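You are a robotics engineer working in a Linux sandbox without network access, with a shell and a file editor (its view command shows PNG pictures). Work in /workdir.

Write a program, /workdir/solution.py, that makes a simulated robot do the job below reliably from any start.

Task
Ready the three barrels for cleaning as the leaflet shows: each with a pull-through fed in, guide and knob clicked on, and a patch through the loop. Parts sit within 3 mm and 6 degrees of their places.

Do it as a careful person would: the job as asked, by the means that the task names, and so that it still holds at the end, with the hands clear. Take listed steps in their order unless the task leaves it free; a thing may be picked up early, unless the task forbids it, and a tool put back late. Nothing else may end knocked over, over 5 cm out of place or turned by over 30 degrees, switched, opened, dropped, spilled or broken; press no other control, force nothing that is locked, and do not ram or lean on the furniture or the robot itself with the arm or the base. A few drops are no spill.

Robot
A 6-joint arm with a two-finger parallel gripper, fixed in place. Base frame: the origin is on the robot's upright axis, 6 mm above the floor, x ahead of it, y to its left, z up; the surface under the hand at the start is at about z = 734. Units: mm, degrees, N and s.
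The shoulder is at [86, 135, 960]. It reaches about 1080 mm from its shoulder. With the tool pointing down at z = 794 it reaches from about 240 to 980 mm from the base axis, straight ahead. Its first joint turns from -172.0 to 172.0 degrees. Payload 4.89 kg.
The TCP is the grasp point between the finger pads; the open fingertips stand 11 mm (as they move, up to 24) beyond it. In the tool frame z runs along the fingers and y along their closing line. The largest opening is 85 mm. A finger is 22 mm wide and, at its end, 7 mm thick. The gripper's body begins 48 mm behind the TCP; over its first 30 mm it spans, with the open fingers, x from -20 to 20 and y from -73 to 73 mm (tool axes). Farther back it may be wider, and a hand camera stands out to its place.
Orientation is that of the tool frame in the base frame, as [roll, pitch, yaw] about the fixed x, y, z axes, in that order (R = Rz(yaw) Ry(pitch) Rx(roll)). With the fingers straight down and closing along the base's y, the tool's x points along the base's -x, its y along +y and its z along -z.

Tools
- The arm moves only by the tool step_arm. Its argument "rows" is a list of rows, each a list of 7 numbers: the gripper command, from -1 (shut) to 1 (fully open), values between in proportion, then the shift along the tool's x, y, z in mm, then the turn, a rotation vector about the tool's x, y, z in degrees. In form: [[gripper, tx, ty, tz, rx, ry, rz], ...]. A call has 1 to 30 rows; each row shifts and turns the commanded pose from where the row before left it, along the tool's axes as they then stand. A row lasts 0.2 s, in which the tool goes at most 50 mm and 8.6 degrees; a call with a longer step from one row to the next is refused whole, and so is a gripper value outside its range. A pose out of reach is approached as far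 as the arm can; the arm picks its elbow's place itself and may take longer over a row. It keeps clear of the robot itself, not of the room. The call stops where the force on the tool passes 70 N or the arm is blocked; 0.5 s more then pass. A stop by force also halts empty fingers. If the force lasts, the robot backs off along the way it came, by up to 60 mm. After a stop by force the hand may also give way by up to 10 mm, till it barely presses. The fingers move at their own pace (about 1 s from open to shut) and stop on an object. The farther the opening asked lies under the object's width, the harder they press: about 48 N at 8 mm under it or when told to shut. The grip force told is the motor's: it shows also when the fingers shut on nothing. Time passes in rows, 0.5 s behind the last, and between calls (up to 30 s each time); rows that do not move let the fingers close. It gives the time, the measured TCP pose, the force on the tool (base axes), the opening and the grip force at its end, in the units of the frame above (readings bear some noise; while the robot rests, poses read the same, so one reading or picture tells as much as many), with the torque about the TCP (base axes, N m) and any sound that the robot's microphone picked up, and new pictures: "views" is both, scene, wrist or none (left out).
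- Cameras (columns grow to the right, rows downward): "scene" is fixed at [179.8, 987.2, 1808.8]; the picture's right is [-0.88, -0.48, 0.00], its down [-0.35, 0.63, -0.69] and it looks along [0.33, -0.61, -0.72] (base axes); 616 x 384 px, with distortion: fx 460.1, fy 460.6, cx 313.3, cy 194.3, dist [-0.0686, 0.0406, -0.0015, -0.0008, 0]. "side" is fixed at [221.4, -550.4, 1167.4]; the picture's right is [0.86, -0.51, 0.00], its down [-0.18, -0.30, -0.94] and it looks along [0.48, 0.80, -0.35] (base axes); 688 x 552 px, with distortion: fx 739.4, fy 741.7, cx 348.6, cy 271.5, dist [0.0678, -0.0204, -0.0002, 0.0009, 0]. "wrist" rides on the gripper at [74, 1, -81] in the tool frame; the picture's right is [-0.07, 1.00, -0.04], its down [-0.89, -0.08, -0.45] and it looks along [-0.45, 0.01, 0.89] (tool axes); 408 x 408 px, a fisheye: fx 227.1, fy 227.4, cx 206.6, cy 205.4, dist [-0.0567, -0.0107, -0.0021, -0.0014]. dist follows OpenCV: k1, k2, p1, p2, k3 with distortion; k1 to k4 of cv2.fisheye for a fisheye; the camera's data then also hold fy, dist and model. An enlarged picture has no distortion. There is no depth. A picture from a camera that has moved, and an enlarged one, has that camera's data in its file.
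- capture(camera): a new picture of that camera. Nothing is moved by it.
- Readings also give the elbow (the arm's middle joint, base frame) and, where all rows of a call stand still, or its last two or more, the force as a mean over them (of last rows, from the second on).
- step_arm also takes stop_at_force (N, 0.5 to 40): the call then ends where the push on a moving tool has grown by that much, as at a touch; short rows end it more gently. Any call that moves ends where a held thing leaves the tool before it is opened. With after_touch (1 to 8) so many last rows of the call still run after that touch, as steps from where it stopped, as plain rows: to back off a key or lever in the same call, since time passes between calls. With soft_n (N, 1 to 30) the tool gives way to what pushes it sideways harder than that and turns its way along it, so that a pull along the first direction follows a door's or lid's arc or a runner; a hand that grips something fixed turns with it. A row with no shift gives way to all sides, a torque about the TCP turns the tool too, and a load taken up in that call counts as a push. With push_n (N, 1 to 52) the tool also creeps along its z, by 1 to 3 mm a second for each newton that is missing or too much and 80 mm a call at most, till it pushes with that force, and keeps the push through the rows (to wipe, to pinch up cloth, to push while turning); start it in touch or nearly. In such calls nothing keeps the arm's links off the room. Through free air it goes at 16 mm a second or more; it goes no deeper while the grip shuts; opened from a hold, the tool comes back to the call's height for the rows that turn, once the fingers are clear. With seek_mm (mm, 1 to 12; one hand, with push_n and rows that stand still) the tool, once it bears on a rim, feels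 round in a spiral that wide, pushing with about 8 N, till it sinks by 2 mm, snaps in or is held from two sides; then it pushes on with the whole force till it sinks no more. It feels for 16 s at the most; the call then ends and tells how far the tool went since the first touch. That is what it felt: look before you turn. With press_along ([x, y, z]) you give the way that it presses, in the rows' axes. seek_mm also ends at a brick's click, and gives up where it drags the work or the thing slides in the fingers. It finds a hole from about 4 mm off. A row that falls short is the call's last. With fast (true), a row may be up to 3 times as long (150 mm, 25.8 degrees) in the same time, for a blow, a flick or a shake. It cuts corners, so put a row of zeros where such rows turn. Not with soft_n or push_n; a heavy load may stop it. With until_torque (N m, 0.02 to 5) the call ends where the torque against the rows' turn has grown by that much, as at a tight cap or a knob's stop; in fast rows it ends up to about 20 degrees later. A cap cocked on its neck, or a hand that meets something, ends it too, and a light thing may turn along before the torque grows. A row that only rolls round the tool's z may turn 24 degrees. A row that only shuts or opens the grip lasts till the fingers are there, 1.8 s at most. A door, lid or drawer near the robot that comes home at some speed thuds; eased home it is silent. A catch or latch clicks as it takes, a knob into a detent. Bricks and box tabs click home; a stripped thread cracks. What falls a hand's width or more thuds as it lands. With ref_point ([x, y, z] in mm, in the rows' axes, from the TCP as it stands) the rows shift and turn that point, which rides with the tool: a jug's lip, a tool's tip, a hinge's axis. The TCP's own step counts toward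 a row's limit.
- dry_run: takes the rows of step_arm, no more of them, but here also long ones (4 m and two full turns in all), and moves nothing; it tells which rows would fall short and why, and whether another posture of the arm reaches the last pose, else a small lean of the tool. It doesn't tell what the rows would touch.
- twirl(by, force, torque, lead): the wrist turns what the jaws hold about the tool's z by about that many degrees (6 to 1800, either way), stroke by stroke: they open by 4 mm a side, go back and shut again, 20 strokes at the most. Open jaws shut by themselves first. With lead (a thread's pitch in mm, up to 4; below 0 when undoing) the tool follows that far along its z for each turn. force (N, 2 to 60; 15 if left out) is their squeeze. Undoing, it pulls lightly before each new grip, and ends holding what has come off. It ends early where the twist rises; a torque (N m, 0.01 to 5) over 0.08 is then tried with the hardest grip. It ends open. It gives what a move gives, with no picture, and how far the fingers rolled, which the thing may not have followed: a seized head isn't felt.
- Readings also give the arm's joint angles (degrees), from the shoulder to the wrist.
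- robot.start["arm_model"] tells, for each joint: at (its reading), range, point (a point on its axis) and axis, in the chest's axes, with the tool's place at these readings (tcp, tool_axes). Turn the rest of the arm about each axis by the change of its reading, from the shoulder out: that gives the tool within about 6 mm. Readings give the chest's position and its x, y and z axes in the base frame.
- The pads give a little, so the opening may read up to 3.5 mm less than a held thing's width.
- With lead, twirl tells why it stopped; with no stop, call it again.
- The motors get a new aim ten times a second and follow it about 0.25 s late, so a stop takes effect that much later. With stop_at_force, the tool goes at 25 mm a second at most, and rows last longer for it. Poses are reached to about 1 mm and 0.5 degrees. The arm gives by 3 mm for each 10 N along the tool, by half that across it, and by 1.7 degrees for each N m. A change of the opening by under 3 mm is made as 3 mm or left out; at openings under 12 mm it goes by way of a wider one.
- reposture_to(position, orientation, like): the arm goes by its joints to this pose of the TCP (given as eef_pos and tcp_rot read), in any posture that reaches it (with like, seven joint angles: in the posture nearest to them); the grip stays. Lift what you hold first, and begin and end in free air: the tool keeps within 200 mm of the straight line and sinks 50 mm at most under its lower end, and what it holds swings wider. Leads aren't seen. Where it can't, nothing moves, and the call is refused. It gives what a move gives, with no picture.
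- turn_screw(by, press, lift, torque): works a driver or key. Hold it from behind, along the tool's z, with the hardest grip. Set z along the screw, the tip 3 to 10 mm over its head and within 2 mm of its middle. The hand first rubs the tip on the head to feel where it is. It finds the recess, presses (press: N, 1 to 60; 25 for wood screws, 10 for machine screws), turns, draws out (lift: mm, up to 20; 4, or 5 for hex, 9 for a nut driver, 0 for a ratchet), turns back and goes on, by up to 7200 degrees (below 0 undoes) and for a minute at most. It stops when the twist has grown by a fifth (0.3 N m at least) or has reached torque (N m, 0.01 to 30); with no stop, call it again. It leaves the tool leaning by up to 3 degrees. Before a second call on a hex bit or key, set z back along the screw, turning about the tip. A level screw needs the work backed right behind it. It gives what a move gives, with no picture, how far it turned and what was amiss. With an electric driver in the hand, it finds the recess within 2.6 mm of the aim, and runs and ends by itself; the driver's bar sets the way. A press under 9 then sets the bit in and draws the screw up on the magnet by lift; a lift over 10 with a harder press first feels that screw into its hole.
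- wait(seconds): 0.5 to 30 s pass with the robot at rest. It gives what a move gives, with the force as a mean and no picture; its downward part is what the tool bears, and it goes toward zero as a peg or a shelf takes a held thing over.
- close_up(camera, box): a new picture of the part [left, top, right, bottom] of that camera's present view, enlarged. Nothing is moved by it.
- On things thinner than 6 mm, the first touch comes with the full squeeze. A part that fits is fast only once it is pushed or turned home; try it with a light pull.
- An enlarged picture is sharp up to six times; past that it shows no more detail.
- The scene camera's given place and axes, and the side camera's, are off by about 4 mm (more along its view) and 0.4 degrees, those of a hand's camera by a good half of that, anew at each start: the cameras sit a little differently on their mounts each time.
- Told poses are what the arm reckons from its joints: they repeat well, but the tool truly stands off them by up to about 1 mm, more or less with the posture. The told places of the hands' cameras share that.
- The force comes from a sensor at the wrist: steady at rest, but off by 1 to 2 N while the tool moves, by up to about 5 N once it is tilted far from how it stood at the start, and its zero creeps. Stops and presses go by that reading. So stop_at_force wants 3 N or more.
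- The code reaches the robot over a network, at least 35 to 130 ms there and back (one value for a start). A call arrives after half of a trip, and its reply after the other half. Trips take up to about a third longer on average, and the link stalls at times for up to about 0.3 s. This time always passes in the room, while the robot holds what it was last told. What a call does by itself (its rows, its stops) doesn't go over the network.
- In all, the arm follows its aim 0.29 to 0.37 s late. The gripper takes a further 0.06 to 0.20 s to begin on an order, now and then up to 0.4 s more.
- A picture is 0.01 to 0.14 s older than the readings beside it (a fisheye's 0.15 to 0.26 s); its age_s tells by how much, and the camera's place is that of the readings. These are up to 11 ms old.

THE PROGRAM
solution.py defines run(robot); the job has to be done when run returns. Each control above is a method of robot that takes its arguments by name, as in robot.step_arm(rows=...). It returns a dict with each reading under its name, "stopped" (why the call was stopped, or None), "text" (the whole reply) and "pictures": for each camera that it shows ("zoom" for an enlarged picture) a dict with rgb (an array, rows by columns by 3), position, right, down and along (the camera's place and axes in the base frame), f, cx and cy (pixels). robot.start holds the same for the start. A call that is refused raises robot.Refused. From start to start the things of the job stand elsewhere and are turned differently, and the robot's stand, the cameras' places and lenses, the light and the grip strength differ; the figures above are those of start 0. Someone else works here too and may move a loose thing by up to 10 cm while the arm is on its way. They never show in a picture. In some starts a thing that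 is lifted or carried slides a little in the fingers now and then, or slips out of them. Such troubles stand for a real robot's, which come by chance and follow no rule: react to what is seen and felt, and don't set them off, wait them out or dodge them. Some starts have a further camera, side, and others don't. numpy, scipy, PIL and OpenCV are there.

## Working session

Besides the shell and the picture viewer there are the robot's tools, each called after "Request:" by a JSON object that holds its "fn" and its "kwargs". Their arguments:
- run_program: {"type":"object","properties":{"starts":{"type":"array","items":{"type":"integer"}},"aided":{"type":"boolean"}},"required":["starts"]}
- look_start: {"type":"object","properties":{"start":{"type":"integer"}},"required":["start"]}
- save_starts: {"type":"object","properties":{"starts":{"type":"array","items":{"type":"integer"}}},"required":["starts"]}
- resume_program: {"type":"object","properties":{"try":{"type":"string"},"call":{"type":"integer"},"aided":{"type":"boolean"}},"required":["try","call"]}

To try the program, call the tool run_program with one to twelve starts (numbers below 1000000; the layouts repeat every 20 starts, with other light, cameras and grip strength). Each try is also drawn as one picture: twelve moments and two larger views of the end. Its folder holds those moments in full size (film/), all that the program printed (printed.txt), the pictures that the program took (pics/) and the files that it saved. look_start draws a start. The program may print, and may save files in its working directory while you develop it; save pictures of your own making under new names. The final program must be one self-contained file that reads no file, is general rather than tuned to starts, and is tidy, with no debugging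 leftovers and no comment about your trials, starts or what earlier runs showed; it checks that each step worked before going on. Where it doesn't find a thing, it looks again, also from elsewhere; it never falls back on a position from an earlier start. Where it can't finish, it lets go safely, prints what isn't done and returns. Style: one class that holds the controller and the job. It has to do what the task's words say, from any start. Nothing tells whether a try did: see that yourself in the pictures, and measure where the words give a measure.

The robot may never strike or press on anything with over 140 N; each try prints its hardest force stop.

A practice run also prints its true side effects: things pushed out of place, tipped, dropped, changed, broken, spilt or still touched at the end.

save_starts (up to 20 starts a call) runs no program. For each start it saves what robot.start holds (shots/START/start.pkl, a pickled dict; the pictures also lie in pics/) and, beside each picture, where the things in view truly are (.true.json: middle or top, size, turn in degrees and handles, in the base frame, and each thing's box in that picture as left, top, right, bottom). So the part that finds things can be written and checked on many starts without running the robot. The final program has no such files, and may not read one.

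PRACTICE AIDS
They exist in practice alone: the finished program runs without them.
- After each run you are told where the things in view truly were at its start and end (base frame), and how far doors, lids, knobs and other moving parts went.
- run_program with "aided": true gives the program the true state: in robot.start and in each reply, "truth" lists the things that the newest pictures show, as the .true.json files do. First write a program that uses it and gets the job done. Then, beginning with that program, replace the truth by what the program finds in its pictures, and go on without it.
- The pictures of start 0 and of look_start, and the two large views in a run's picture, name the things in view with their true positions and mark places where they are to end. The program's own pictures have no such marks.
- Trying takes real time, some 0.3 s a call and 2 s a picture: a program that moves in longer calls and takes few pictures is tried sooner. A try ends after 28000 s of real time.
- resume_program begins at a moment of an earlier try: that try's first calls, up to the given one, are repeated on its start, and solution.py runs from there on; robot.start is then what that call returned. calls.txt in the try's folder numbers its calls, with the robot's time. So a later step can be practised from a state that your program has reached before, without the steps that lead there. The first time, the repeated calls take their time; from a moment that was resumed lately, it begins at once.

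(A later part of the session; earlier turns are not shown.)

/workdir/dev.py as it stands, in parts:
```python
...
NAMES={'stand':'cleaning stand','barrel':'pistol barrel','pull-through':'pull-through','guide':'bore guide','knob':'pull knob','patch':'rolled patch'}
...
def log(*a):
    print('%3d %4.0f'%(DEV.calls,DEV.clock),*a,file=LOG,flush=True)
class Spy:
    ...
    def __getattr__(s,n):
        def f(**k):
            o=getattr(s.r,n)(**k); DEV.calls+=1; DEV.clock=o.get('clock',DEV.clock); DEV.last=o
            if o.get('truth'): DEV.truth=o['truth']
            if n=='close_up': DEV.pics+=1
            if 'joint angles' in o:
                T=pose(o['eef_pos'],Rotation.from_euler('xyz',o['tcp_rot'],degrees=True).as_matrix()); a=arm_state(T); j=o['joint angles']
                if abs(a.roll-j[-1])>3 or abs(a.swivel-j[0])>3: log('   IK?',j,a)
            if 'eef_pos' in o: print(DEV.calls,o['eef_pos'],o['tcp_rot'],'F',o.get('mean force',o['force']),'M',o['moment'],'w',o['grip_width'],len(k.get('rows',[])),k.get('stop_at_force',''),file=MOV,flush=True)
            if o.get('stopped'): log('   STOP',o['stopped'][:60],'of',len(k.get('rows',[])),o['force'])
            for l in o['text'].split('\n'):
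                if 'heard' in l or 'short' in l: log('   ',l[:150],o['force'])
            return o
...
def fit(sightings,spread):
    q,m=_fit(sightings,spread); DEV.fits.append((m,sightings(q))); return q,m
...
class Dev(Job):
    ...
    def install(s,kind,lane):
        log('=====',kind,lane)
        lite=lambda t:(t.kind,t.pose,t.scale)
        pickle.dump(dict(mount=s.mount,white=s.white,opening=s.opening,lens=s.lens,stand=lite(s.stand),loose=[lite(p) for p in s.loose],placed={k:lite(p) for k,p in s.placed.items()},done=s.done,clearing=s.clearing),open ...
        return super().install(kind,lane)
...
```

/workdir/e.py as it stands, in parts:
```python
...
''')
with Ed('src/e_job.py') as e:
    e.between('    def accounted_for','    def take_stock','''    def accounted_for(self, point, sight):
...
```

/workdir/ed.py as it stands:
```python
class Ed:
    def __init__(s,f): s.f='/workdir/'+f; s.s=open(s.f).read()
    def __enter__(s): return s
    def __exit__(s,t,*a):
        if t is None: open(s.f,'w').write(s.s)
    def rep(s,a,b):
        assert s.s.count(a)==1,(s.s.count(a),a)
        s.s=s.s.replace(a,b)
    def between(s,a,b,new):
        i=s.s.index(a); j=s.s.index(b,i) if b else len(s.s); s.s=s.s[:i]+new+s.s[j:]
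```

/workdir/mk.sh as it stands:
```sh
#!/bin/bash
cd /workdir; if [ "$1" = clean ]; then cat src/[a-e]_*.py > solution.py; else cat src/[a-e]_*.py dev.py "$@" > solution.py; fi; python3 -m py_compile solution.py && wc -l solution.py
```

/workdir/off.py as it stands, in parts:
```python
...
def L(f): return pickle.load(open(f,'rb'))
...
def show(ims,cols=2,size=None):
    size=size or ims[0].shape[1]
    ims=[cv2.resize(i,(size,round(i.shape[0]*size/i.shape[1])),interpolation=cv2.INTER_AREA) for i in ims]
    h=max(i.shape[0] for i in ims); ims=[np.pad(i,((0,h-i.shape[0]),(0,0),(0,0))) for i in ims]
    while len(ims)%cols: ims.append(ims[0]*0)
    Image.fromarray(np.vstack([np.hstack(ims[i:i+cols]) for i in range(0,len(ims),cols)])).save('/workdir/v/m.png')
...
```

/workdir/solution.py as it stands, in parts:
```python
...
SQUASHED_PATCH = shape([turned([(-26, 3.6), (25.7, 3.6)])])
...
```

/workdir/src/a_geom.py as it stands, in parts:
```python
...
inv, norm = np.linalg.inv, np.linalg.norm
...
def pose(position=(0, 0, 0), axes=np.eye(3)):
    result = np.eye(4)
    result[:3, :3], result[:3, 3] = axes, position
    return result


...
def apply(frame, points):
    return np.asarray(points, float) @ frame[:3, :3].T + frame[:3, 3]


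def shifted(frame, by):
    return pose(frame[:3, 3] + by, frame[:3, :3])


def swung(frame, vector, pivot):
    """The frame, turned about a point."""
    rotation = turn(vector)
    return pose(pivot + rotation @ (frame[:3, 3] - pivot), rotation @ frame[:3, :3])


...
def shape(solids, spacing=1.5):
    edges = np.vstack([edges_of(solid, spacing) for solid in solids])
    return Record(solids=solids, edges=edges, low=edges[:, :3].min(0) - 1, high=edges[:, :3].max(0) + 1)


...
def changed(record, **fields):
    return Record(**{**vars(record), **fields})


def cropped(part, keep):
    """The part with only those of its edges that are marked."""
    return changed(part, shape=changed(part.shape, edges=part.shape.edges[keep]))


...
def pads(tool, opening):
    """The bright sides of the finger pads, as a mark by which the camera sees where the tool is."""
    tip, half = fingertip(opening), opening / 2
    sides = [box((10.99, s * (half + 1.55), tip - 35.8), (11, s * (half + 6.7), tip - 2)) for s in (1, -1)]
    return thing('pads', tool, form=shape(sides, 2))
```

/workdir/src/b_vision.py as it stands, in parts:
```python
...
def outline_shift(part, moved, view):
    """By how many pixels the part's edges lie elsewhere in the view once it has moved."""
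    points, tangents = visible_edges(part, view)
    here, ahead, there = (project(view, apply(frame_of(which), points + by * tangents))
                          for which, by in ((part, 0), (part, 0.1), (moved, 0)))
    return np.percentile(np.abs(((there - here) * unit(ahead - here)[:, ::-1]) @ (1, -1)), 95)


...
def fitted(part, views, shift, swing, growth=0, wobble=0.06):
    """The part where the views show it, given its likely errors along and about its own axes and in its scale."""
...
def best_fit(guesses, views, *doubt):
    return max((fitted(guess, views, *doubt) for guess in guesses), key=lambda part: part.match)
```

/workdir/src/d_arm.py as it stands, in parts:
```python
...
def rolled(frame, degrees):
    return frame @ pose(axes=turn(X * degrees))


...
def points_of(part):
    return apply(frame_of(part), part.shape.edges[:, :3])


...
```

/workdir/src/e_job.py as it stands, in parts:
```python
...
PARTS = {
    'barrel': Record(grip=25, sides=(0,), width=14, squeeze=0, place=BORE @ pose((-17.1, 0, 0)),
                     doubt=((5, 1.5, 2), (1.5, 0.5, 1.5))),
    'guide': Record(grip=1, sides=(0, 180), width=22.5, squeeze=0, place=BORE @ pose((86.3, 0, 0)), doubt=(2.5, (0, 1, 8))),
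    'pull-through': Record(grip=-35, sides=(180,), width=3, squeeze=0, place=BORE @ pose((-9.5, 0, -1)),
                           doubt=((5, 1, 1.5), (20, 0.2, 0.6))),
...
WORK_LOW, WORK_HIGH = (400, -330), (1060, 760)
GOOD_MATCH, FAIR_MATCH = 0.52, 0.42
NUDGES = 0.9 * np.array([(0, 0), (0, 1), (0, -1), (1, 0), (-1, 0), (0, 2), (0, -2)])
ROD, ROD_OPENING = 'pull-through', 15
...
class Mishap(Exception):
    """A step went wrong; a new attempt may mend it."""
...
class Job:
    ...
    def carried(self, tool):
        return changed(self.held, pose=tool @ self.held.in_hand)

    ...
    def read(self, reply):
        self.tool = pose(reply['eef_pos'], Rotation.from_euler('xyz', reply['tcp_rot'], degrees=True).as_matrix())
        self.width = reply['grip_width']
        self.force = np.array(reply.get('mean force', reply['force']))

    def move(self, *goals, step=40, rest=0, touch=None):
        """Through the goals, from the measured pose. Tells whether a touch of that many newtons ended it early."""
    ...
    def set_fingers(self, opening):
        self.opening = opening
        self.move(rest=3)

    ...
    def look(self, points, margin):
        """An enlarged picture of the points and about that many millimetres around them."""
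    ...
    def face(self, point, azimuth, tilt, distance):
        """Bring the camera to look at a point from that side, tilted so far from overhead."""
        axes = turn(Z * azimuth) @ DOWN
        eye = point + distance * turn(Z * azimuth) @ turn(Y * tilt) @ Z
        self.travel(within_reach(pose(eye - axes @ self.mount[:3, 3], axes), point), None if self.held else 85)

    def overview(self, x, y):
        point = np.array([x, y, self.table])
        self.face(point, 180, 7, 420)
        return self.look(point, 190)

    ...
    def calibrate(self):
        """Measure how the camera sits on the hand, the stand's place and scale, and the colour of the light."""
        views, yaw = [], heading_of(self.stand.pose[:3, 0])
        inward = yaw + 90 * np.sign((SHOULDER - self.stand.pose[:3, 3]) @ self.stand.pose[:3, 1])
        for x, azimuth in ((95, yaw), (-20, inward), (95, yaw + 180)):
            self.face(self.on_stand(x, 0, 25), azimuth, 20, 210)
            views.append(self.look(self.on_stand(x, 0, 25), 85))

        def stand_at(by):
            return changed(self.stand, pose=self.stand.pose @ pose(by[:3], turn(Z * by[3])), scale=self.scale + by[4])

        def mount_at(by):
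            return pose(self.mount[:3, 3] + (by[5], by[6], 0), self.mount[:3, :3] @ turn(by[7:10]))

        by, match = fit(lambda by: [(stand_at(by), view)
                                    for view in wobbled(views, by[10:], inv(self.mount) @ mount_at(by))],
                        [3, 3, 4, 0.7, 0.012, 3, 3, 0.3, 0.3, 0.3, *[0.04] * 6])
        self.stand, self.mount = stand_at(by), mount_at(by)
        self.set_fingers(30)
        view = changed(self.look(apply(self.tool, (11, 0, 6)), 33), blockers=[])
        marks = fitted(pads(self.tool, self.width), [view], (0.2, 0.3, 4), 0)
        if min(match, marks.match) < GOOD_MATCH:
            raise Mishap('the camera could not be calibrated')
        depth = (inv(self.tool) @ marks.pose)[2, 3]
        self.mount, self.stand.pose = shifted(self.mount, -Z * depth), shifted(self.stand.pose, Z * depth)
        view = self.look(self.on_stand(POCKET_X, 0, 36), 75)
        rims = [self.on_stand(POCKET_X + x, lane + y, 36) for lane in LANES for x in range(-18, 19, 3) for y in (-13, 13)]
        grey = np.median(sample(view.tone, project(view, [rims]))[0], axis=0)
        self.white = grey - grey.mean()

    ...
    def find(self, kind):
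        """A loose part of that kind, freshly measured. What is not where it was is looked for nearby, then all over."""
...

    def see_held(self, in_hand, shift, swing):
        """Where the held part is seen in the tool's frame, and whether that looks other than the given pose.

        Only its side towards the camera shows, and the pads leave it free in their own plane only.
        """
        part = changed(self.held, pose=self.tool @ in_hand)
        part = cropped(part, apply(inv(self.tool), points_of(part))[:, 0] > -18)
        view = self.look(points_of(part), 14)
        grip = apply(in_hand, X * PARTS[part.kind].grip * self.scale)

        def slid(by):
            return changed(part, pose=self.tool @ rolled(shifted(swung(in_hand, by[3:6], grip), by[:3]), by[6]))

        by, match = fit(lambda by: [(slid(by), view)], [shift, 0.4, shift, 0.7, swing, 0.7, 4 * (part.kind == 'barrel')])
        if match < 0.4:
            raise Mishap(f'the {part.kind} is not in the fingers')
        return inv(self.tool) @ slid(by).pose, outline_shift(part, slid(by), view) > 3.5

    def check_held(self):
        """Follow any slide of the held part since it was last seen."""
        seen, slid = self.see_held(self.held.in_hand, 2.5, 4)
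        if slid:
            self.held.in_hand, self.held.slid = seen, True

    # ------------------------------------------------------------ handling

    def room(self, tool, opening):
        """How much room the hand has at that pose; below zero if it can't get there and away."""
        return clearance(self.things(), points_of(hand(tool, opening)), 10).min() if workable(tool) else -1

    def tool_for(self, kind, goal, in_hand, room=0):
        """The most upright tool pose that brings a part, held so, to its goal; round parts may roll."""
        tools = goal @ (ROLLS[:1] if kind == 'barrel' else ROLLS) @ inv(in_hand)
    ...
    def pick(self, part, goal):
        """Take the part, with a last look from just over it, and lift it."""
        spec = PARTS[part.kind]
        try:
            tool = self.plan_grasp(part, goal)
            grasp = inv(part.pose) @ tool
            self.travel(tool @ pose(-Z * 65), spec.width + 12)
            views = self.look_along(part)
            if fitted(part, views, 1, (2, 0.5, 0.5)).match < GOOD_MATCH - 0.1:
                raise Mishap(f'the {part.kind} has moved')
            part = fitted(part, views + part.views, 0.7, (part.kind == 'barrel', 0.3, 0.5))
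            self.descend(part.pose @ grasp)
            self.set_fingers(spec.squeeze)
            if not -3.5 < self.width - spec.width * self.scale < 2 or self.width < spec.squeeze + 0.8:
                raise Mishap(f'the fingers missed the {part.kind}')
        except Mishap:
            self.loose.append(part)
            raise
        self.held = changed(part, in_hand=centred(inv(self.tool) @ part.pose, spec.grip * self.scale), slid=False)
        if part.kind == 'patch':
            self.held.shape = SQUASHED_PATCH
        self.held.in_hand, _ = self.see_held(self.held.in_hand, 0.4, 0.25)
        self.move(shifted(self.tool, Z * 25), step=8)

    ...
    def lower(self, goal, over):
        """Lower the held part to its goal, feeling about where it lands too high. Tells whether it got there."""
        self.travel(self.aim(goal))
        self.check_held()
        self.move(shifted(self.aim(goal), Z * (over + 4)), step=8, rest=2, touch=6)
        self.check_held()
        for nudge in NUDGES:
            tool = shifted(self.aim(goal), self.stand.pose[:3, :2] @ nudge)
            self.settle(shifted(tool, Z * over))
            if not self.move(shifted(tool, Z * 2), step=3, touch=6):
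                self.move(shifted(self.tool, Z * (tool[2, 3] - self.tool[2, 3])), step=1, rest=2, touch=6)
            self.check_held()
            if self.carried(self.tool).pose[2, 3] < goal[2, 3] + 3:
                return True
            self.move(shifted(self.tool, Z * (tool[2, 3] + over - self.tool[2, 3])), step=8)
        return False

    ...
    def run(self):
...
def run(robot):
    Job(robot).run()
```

View /workdir/v/m.png

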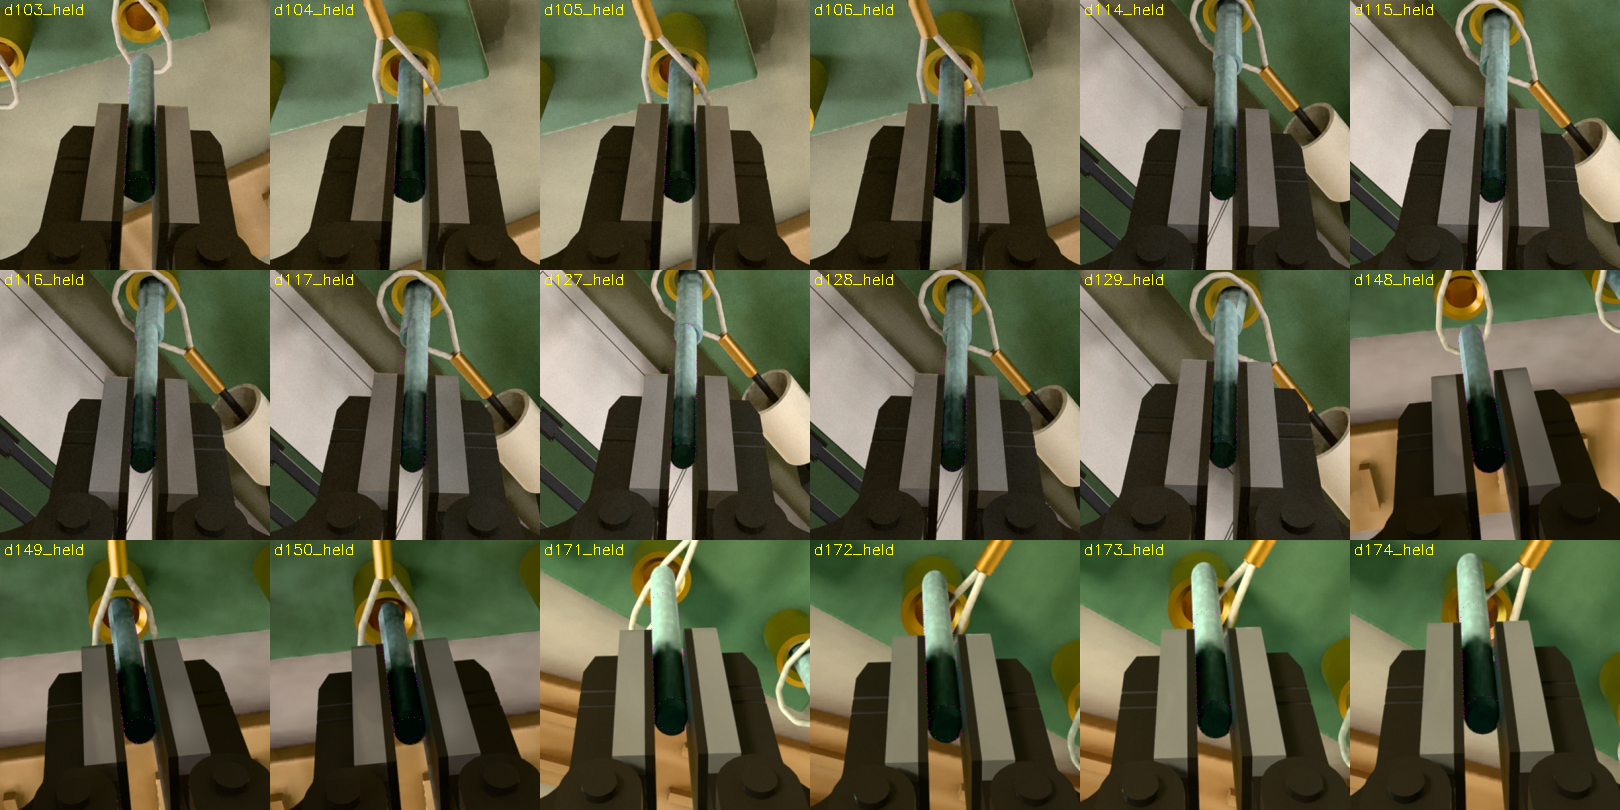

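```bash
cd /workdir && cat > e1.py <<'EOF'
from ed import Ed
with Ed('src/e_job.py') as e:
    e.rep("""        marks = fitted(pads(self.tool, self.width), [view], (0.2, 0.3, 4), 0)
        if min(match, marks.match) < GOOD_MATCH:""","""        marks = best_fit([pads(self.tool @ pose(Z * z), self.width) for z in range(-8, 9, 2)], [view], (0.2, 0.3, 2), 0)
        if min(match, marks.match) < SURE_MATCH:""")
    e.rep("GOOD_MATCH, FAIR_MATCH = 0.52, 0.42","SURE_MATCH, GOOD_MATCH, FAIR_MATCH = 0.68, 0.52, 0.42")
    e.between("    def see_held(","    # ------------------------------------------------------------ handling",'''    def see_held(self, in_hand, shift, swing):
        """Where the held part is seen in the tool's frame, and whether that looks other than the given pose.

        Only its side towards the camera shows. The pads leave it free in their own plane only, and flatten a patch.
        """
        part, spec = changed(self.held, pose=self.tool @ in_hand), PARTS[self.held.kind]
        part = cropped(part, apply(inv(self.tool), points_of(part))[:, 0] > -18)
        view = self.look(points_of(part), 14)
        grip = apply(in_hand, X * spec.grip * self.scale)
        soft = spec.squeeze > 0
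        girth = min((self.width - 0.5) / spec.width / self.scale, 1) if soft else 1

        def slid(by):
            return rolled(shifted(swung(in_hand, by[3:6], grip), by[:3]), by[6])

        def shown(by):
            return changed(part, pose=self.tool @ np.diag([1, girth + by[7], 1, 1]) @ slid(by))

        by, match = fit(lambda by: [(shown(by), view)],
                        [0.5, 0.4, shift, 0.7, swing, 0.7, 4 * (part.kind == 'barrel'), 0.07 * soft])
        if match < FAIR_MATCH:
            raise Mishap(f'the {part.kind} is not in the fingers')
        return slid(by), outline_shift(shown(by * (np.arange(8) == 7)), shown(by), view) > 3.5

    def check_held(self, swing=4):
        """Follow any slide of the held part since it was last seen."""
        seen, slid = self.see_held(self.held.in_hand, 2.5, swing)
        if slid:
            self.held.in_hand, self.held.slid = seen, True

''')
    e.rep("""        if part.kind == 'patch':
            self.held.shape = SQUASHED_PATCH
""","")
    e.rep("""        self.check_held()
        for nudge in NUDGES:
""","""        for nudge in NUDGES:
            self.check_held()
""")
    e.rep("""            self.check_held()
            if self.carried""","""            self.check_held(swing=0)
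            if self.carried""")
    e.rep("if not -3.5 < self.width - spec.width * self.scale < 2 or self.width < spec.squeeze + 0.8:","if not spec.squeeze and not max(spec.width * self.scale - 3.5, 1) < self.width < spec.width * self.scale + 2:")
with Ed('dev.py') as e:
    e.rep("'w',o['grip_width'],","'w',o['grip_width'],o['grip_force'],")
EOF
python3 e1.py; cat > x.py <<'EOF'
def main(robot):
    s=Dev(Spy(robot)); s.assemble=lambda:None; s.run()
    rng=np.random.default_rng(int(s.table*100)); lite=lambda t:(t.kind,t.pose,t.scale)
    def pack(v): return (dict(rgb=cv2.imencode('.png',v.rgb)[1],f=v.f,cx=v.centre[0],cy=v.centre[1]),v.camera,[lite(b)+(2*b.shape.solids[0].frame[1,3]-7.5,) for b in v.blockers])
    fallen=[]
    for n in (0,1):
        for kind in PARTS:
            if n and kind=='barrel': continue
            try:
                s.pick(s.find(kind),s.stand.pose@pose((0,-50,70),PARTS[kind].place[:3,:3]))
                s.move(shifted(s.tool,(*(rng.normal(size=2)*(20 if n else 2)),rng.uniform(15,45))),rest=2)
                exp=s.carried(s.tool); src=s.held.pose; w=s.opening
                s.set_fingers(s.width+14); s.set_fingers(w)
                try: s.check_held()
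                except Mishap: pass
                s.held=None
                v=s.overview(*exp.pose[:2,3]); s.robot.capture(camera='scene')
                T=[t for t in DEV.truth if t['name']==NAMES[kind]]
                known=[p.pose[:3,3] for p in s.loose if p.kind==kind]+[f for k,f in fallen if k==kind]
                t=max(T,key=lambda t:min(norm(t['centre']-k) for k in known)); fallen.append((kind,np.array(t['centre'])))
                log('DROP',kind,np.array(t['centre'])-(*exp.pose[:2,3],s.table),'tilt',t.get('tilt'),'size',t['size'])
                vs=[]
                for az in (130,230):
                    s.face(np.array(t['centre']),az,30,230); vs.append(s.look(t['centre'],{'barrel':110,ROD:150}.get(kind,45)))
                pickle.dump(dict(kind=kind,truth=t,exp=exp.pose,src=src,over=pack(v),near=[pack(v) for v in vs],white=s.white,stand=lite(s.stand),loose=[lite(p) for p in s.loose]),open('drop%d_%s.pkl'%(n,kind),'wb'))
            except Mishap as m: log('MISHAP',m); s.held=None
    s.overview(700,200); log('=====')
    pickle.dump(dict(mount=s.mount,white=s.white,opening=s.opening,lens=s.lens,stand=lite(s.stand),loose=[lite(p) for p in s.loose],placed={},done=s.done,clearing=s.clearing),open('state%d.pkl'%DEV.calls,'wb'))
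EOF
./mk.sh x.py
```

```text
1432 solution.py
```

Request:
{"fn": "run_program", "kwargs": {"starts": [40,43,45,47,49], "aided": true}}

```text
start 40: the program ran to its end; ended at 359 s after 253 calls; force stops 0; side effects: pt knob1 was dropped, not set down; picture: runs/038_start40/film.png
truly, at the start (base frame, mm): cleaning stand middle [753.0, 162.0, 758.0], turned -103.0 degrees; pistol barrel middle [667.0, 471.0, 757.0], turned -86.0 degrees; pull-through middle [557.0, 161.0, 757.0], turned 1.0 degrees; rolled patch middle [569.0, -37.0, 768.0], turned -85.0 degrees; pistol barrel middle [710.0, 472.0, 757.0], turned -92.0 degrees; pull-through middle [585.0, 161.0, 757.0], turned -179.0 degrees; rolled patch middle [588.0, -94.0, 768.0], turned 24.0 degrees; pistol barrel middle [772.0, 492.0, 757.0], turned -84.0 degrees; pull-through middle [616.0, 162.0, 757.0], turned 1.0 degrees; rolled patch middle [611.0, -144.0, 768.0], turned 24.0 degrees; bore guide middle [657.0, -105.0, 753.0], turned -81.0 degrees; pull knob middle [578.0, 480.0, 754.0], turned 124.0 degrees; bore guide middle [707.0, -97.0, 753.0], turned -81.0 degrees; pull knob middle [569.0, 423.0, 754.0], turned 170.0 degrees; bore guide middle [757.0, -89.0, 753.0], turned -81.0 degrees; pull knob middle [561.0, 366.0, 754.0], turned 170.0 degrees
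truly, at the end (base frame, mm): cleaning stand middle [753.0, 162.0, 758.0], turned -103.0 degrees; pistol barrel middle [670.0, 469.0, 757.0], turned -84.0 degrees; pull-through middle [556.0, 160.0, 757.0], turned 1.0 degrees; rolled patch middle [579.0, 23.0, 739.0], turned 104.0 degrees; pistol barrel middle [710.0, 472.0, 757.0], turned -92.0 degrees; pull-through middle [600.0, 191.0, 744.0], turned 3.0 degrees; rolled patch middle [573.0, -128.0, 768.0], turned 21.0 degrees; pistol barrel middle [772.0, 492.0, 757.0], turned -84.0 degrees; pull-through middle [616.0, 162.0, 757.0], turned 1.0 degrees; rolled patch middle [611.0, -144.0, 768.0], turned 24.0 degrees; bore guide middle [656.0, -106.0, 753.0], turned 9.0 degrees; pull knob middle [578.0, 480.0, 754.0], turned 166.0 degrees; bore guide middle [679.0, -110.0, 753.0], turned -174.0 degrees; pull knob middle [625.0, 435.0, 745.0], turned 9.0 degrees; bore guide middle [757.0, -89.0, 753.0], turned -159.0 degrees; pull knob middle [562.0, 368.0, 754.0], turned 172.0 degrees
calls 253 pics 101 real 301 cpu 18

start 43: the program ran to its end; ended at 405 s after 255 calls; force stops 0; side effects: pt cable1 was dropped, not set down; picture: runs/038_start43/film.png
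truly, at the start (base frame, mm): cleaning stand middle [792.0, 230.0, 766.0], turned -79.0 degrees; pistol barrel middle [688.0, 510.0, 764.0], turned -76.0 degrees; pull-through middle [606.0, 156.0, 765.0], turned 2.0 degrees; rolled patch middle [697.0, -60.0, 775.0], turned 39.0 degrees; pistol barrel middle [735.0, 522.0, 764.0], turned -76.0 degrees; pull-through middle [635.0, 157.0, 765.0], turned 2.0 degrees; rolled patch middle [698.0, -84.0, 775.0], turned 176.0 degrees; pistol barrel middle [783.0, 533.0, 764.0], turned -76.0 degrees; pull-through middle [663.0, 158.0, 765.0], turned 2.0 degrees; rolled patch middle [695.0, -141.0, 775.0], turned -44.0 degrees; bore guide middle [813.0, -119.0, 761.0], turned 83.0 degrees; pull knob middle [611.0, 551.0, 762.0], turned -177.0 degrees; bore guide middle [866.0, -105.0, 760.0], turned -81.0 degrees; pull knob middle [614.0, 488.0, 762.0], turned -177.0 degrees; bore guide middle [920.0, -96.0, 760.0], turned -81.0 degrees; pull knob middle [617.0, 426.0, 762.0], turned -177.0 degrees
truly, at the end (base frame, mm): cleaning stand middle [792.0, 230.0, 766.0], turned -79.0 degrees; pistol barrel middle [687.0, 506.0, 764.0], turned -77.0 degrees; pull-through middle [607.0, 158.0, 765.0], turned 2.0 degrees; rolled patch middle [728.0, -98.0, 747.0], turned -164.0 degrees; pistol barrel middle [735.0, 522.0, 764.0], turned -76.0 degrees; pull-through middle [607.0, 151.0, 769.0], turned 2.0 degrees; rolled patch middle [701.0, -117.0, 761.0], turned -164.0 degrees; pistol barrel middle [783.0, 533.0, 764.0], turned -76.0 degrees; pull-through middle [664.0, 158.0, 765.0], turned 2.0 degrees; rolled patch middle [666.0, -165.0, 751.0], turned -54.0 degrees; bore guide middle [815.0, -114.0, 761.0], turned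 -170.0 degrees; pull knob middle [611.0, 564.0, 761.0], turned 179.0 degrees; bore guide middle [902.0, -105.0, 760.0], turned 9.0 degrees; pull knob middle [613.0, 533.0, 761.0], turned 179.0 degrees; bore guide middle [922.0, -95.0, 760.0], turned 8.0 degrees; pull knob middle [681.0, 422.0, 753.0], turned -163.0 degrees
calls 255 pics 101 real 336 cpu 18

start 45: the program ran to its end; ended at 358 s after 251 calls; force stops 0; side effects: pt knob2 was dropped, not set down; picture: runs/038_start45/film.png
truly, at the start (base frame, mm): cleaning stand middle [843.0, 253.0, 774.0], turned -83.0 degrees; pistol barrel middle [801.0, 574.0, 773.0], turned -88.0 degrees; pull-through middle [657.0, 264.0, 774.0], turned -177.0 degrees; rolled patch middle [666.0, 67.0, 785.0], turned 42.0 degrees; pistol barrel middle [855.0, 576.0, 773.0], turned -88.0 degrees; pull-through middle [690.0, 265.0, 774.0], turned 3.0 degrees; rolled patch middle [648.0, 8.0, 785.0], turned 19.0 degrees; pistol barrel middle [910.0, 577.0, 773.0], turned -88.0 degrees; pull-through middle [721.0, 267.0, 774.0], turned 3.0 degrees; rolled patch middle [663.0, -34.0, 785.0], turned -168.0 degrees; bore guide middle [751.0, -86.0, 769.0], turned -76.0 degrees; pull knob middle [685.0, 611.0, 769.0], turned -1.0 degrees; bore guide middle [682.0, 499.0, 769.0], turned -159.0 degrees; pull knob middle [683.0, 555.0, 769.0], turned -1.0 degrees; bore guide middle [848.0, -43.0, 769.0], turned -56.0 degrees; pull knob middle [800.0, -64.0, 769.0], turned 115.0 degrees
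truly, at the end (base frame, mm): cleaning stand middle [843.0, 253.0, 774.0], turned -83.0 degrees; pistol barrel middle [809.0, 572.0, 773.0], turned -82.0 degrees; pull-through middle [651.0, 259.0, 779.0], turned -178.0 degrees; rolled patch middle [666.0, 67.0, 785.0], turned 42.0 degrees; pistol barrel middle [855.0, 576.0, 773.0], turned -88.0 degrees; pull-through middle [690.0, 248.0, 774.0], turned 3.0 degrees; rolled patch middle [649.0, 12.0, 785.0], turned 22.0 degrees; pistol barrel middle [910.0, 577.0, 773.0], turned -88.0 degrees; pull-through middle [720.0, 267.0, 774.0], turned 3.0 degrees; rolled patch middle [606.0, -30.0, 754.0], turned -97.0 degrees; bore guide middle [752.0, -87.0, 769.0], turned -156.0 degrees; pull knob middle [685.0, 611.0, 769.0], turned -1.0 degrees; bore guide middle [682.0, 499.0, 769.0], turned 179.0 degrees; pull knob middle [717.0, 534.0, 761.0], turned -11.0 degrees; bore guide middle [850.0, -63.0, 771.0], turned 48.0 degrees; pull knob middle [800.0, -65.0, 769.0], turned 27.0 degrees
calls 251 pics 101 real 302 cpu 17

start 47: the program ran to its end; ended at 381 s after 253 calls; force stops 0; side effects: pt barrel0 was dropped, not set down; picture: runs/038_start47/film.png
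truly, at the start (base frame, mm): cleaning stand middle [792.0, 200.0, 767.0], turned -98.0 degrees; pistol barrel middle [693.0, 515.0, 766.0], turned -101.0 degrees; pull-through middle [570.0, 216.0, 766.0], turned 173.0 degrees; rolled patch middle [569.0, -44.0, 777.0], turned 18.0 degrees; pistol barrel middle [743.0, 505.0, 766.0], turned -101.0 degrees; pull-through middle [599.0, 212.0, 766.0], turned 173.0 degrees; rolled patch middle [551.0, -58.0, 777.0], turned -71.0 degrees; pistol barrel middle [793.0, 495.0, 766.0], turned -101.0 degrees; pull-through middle [629.0, 208.0, 766.0], turned -7.0 degrees; rolled patch middle [549.0, -99.0, 777.0], turned 18.0 degrees; bore guide middle [734.0, -81.0, 761.0], turned -87.0 degrees; pull knob middle [610.0, 576.0, 762.0], turned 180.0 degrees; bore guide middle [788.0, -77.0, 761.0], turned -87.0 degrees; pull knob middle [611.0, 519.0, 763.0], turned 73.0 degrees; bore guide middle [842.0, -74.0, 761.0], turned -87.0 degrees; pull knob middle [612.0, 462.0, 762.0], turned 180.0 degrees
truly, at the end (base frame, mm): cleaning stand middle [792.0, 200.0, 767.0], turned -98.0 degrees; pistol barrel middle [690.0, 518.0, 766.0], turned -105.0 degrees; pull-through middle [570.0, 215.0, 766.0], turned 173.0 degrees; rolled patch middle [569.0, -44.0, 777.0], turned 18.0 degrees; pistol barrel middle [743.0, 505.0, 766.0], turned -101.0 degrees; pull-through middle [580.0, 177.0, 753.0], turned 173.0 degrees; rolled patch middle [551.0, -58.0, 777.0], turned -81.0 degrees; pistol barrel middle [793.0, 495.0, 766.0], turned -101.0 degrees; pull-through middle [629.0, 208.0, 766.0], turned -7.0 degrees; rolled patch middle [557.0, -97.0, 777.0], turned 12.0 degrees; bore guide middle [735.0, -82.0, 762.0], turned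 -177.0 degrees; pull knob middle [611.0, 576.0, 763.0], turned 180.0 degrees; bore guide middle [788.0, -82.0, 762.0], turned 3.0 degrees; pull knob middle [622.0, 522.0, 766.0], turned -177.0 degrees; bore guide middle [842.0, -75.0, 761.0], turned -72.0 degrees; pull knob middle [613.0, 460.0, 763.0], turned 178.0 degrees
calls 253 pics 101 real 315 cpu 16

start 49: the program ran to its end; ended at 367 s after 254 calls; force stops 0; side effects: pt patch1 was dropped, not set down; picture: runs/038_start49/film.png
truly, at the start (base frame, mm): cleaning stand middle [847.0, 223.0, 769.0], turned -84.0 degrees; pistol barrel middle [771.0, 581.0, 768.0], turned -80.0 degrees; pull-through middle [670.0, 235.0, 768.0], turned -180.0 degrees; rolled patch middle [736.0, 40.0, 778.0], turned 114.0 degrees; pistol barrel middle [820.0, 590.0, 768.0], turned -80.0 degrees; pull-through middle [699.0, 235.0, 768.0], turned 0.0 degrees; rolled patch middle [726.0, 16.0, 778.0], turned -121.0 degrees; pistol barrel middle [869.0, 598.0, 768.0], turned -80.0 degrees; pull-through middle [728.0, 235.0, 768.0], turned 0.0 degrees; rolled patch middle [709.0, -18.0, 778.0], turned 80.0 degrees; bore guide middle [816.0, -22.0, 763.0], turned -86.0 degrees; pull knob middle [687.0, 564.0, 765.0], turned -2.0 degrees; bore guide middle [871.0, -7.0, 763.0], turned -82.0 degrees; pull knob middle [684.0, 503.0, 765.0], turned -2.0 degrees; bore guide middle [926.0, 1.0, 763.0], turned -82.0 degrees; pull knob middle [682.0, 443.0, 765.0], turned -2.0 degrees
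truly, at the end (base frame, mm): cleaning stand middle [847.0, 223.0, 769.0], turned -84.0 degrees; pistol barrel middle [781.0, 582.0, 768.0], turned -157.0 degrees; pull-through middle [666.0, 236.0, 773.0], turned 180.0 degrees; rolled patch middle [736.0, 40.0, 778.0], turned 114.0 degrees; pistol barrel middle [821.0, 590.0, 768.0], turned -79.0 degrees; pull-through middle [713.0, 216.0, 756.0], turned -180.0 degrees; rolled patch middle [753.0, -1.0, 771.0], turned -132.0 degrees; pistol barrel middle [869.0, 598.0, 768.0], turned -80.0 degrees; pull-through middle [728.0, 235.0, 768.0], turned 0.0 degrees; rolled patch middle [708.0, -18.0, 778.0], turned 97.0 degrees; bore guide middle [816.0, -19.0, 763.0], turned -84.0 degrees; pull knob middle [688.0, 563.0, 765.0], turned -2.0 degrees; bore guide middle [906.0, 2.0, 764.0], turned 8.0 degrees; pull knob middle [731.0, 637.0, 760.0], turned 105.0 degrees; bore guide middle [927.0, 1.0, 763.0], turned -83.0 degrees; pull knob middle [682.0, 442.0, 765.0], turned 177.0 degrees
calls 254 pics 101 real 315 cpu 17
```

```bash
cd /workdir && grep -h -B1 -E "DROP patch" runs/038*/log.txt | cut -c1-110 | grep -v "^--"; grep -h -E "MISHAP|calib" runs/038*/log.txt | cut -c1-170; grep -h -E " w [4-8]\.[0-9] " runs/038*/moves.txt | sed 's/.* w /w /' | awk '{print $2,$3}' | sort | uniq -c | awk '{printf "%s/%s ",$2,$3}'; cat > t1.py <<'EOF'
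exec(open('off.py').read())
ims=[]
for kind in PARTS:
    for f in sorted(glob.glob('runs/038*/drop?_%s.pkl'%kind)):
        z=L(f); im=cv2.imdecode(z['near'][0][0]['rgb'],1); cv2.putText(im,f[14:22]+' %s'%z['truth'].get('tilt'),(5,40),0,1.2,(255,255,0),2); ims.append(im)
show(ims,9,200)
EOF
python3 t1.py
```

```text
145  208  held 0.33  w 5.3 [0. 0. 0.] [0. 0. 0.] err [-17.9  56.   63.2] d016_held
148  211 DROP patch [ 9.  61.   5.3] tilt 90 size [9.0, 9.0, 52.0]
244  346  held 0.38  w 5.3 [0. 0. 0.] [0. 0. 0.] err [ 0.7 -0.1 57.8] d028_held
247  350 DROP patch [-0.7  0.1 34.3] tilt 0 size [9.0, 9.0, 52.0]
145  233  held 0.44 SLID w 4.8 [ 1.1  0.4 -0.7] [-0.   3.7  0. ] err [ 0.  10.4 69.7] d016_held
148  237 DROP patch [  0.1 -10.4  31.1] tilt 23 size [9.0, 9.0, 49.0]
246  391  held 0.41  w 5.2 [0. 0. 0.] [0. 0. 0.] err [ 9.  31.7 54.7] d028_held
249  395 DROP patch [ 18.  -12.8   4.1] tilt 90 size [9.0, 9.0, 49.0]
142  204  held 0.42 SLID w 5.6 [-0.2  0.6 -1.3] [-0.2 -0.5 -0. ] err [ 0.  -1.  51.2] d016_held
145  208 DROP patch [ 0.1  1.2 36.2] tilt 0 size [10.0, 10.0, 54.0]
242  346  held 0.37  w 5.9 [0. 0. 0.] [0. 0. 0.] err [ -8.8 -24.9  39.8] d028_held
245  349 DROP patch [-34.2 -17.2   5.2] tilt 90 size [10.0, 10.0, 54.0]
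143  217  held 0.36  w 5.1 [0. 0. 0.] [0. 0. 0.] err [ 0.7 -0.4 66.3] d016_held
146  222 DROP patch [-0.7  0.3 35.1] tilt 0 size [9.0, 9.0, 51.0]
244  367  held 0.41  w 5.4 [0. 0. 0.] [0. 0. 0.] err [ 0.3 -0.1 46.3] d028_held
247  370 DROP patch [-0.3  0.1 35.1] tilt 0 size [9.0, 9.0, 51.0]
146  212  held 0.46  w 4.8 [ 0.1 -0.2  0.1] [ 0.1  0.5 -0. ] err [ 0.3  0.  62.9] d016_held
149  216 DROP patch [-0.3 -0.  33.5] tilt 0 size [9.0, 9.0, 49.0]
245  354  held 0.36  w 4.8 [0. 0. 0.] [0. 0. 0.] err [ 0.9 -0.7 71.6] d028_held
248  358 DROP patch [-0.9  0.8 26.5] tilt 0 size [9.0, 9.0, 49.0]
 25   35 calib [753.  162.2 733.7] [  -0.    -0.  -102.7] 0.975 ['0.80', '0.96', '0.96', '0.96', '0.96', '0.96', '0.74', '0.72', '0.67', '0.65'] [-0.6 -2.5  2.5] [-0.2  0
 25   39 calib [792.  230.7 742.9] [  0.    0.  -78.6] 0.920 ['0.84', '0.74', '0.73', '0.79', '0.94', '0.94', '0.89', '0.94', '0.71', '0.70'] [-0.9 -3.4 -2.7] [-0.3  0.1 
 25   34 calib [842.8 253.8 748.8] [  0.    0.  -83.3] 1.029 ['0.81', '0.74', '0.80', '0.93', '0.93', '0.93', '0.93', '0.73', '0.68', '0.64'] [-2.1 -0.6  1.2] [ 0.  -0.1 
 25   36 calib [791.5 200.4 741.9] [ -0.   -0.  -98.3] 0.968 ['0.82', '0.69', '0.70', '0.73', '0.89', '0.89', '0.89', '0.89', '0.69', '0.65'] [-1.8 -1.  -1.1] [ 0.1  0.  
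 25   34 calib [847.2 224.  744.5] [  0.    0.  -84.1] 0.937 ['0.84', '0.73', '0.96', '0.96', '0.96', '0.96', '0.96', '0.72', '0.70', '0.67'] [-2.8 -2.   0.1] [ 0.1 -0.1 
4.8/0.0 4.8/0.1 5.1/0.1 5.2/0.1 5.3/0.0 5.4/0.0 5.6/0.1 5.9/0.1 6.1/29.8 6.3/19.2 6.3/19.3 6.7/4.6 6.7/5.2 6.7/5.3 6.8/3.8 6.8/3.9 6.8/4.1 6.8/4.3 6.8/4.4 6.8/5.3 7.1/5.5 7.1/5.6 7.1/5.7 7.1/6.0 7.1/6.1 7.1/6.3 7.1/6.4 7.1/6.5 7.1/6.9 7.7/5.4 7.7/6.2 7.7/6.3 
```

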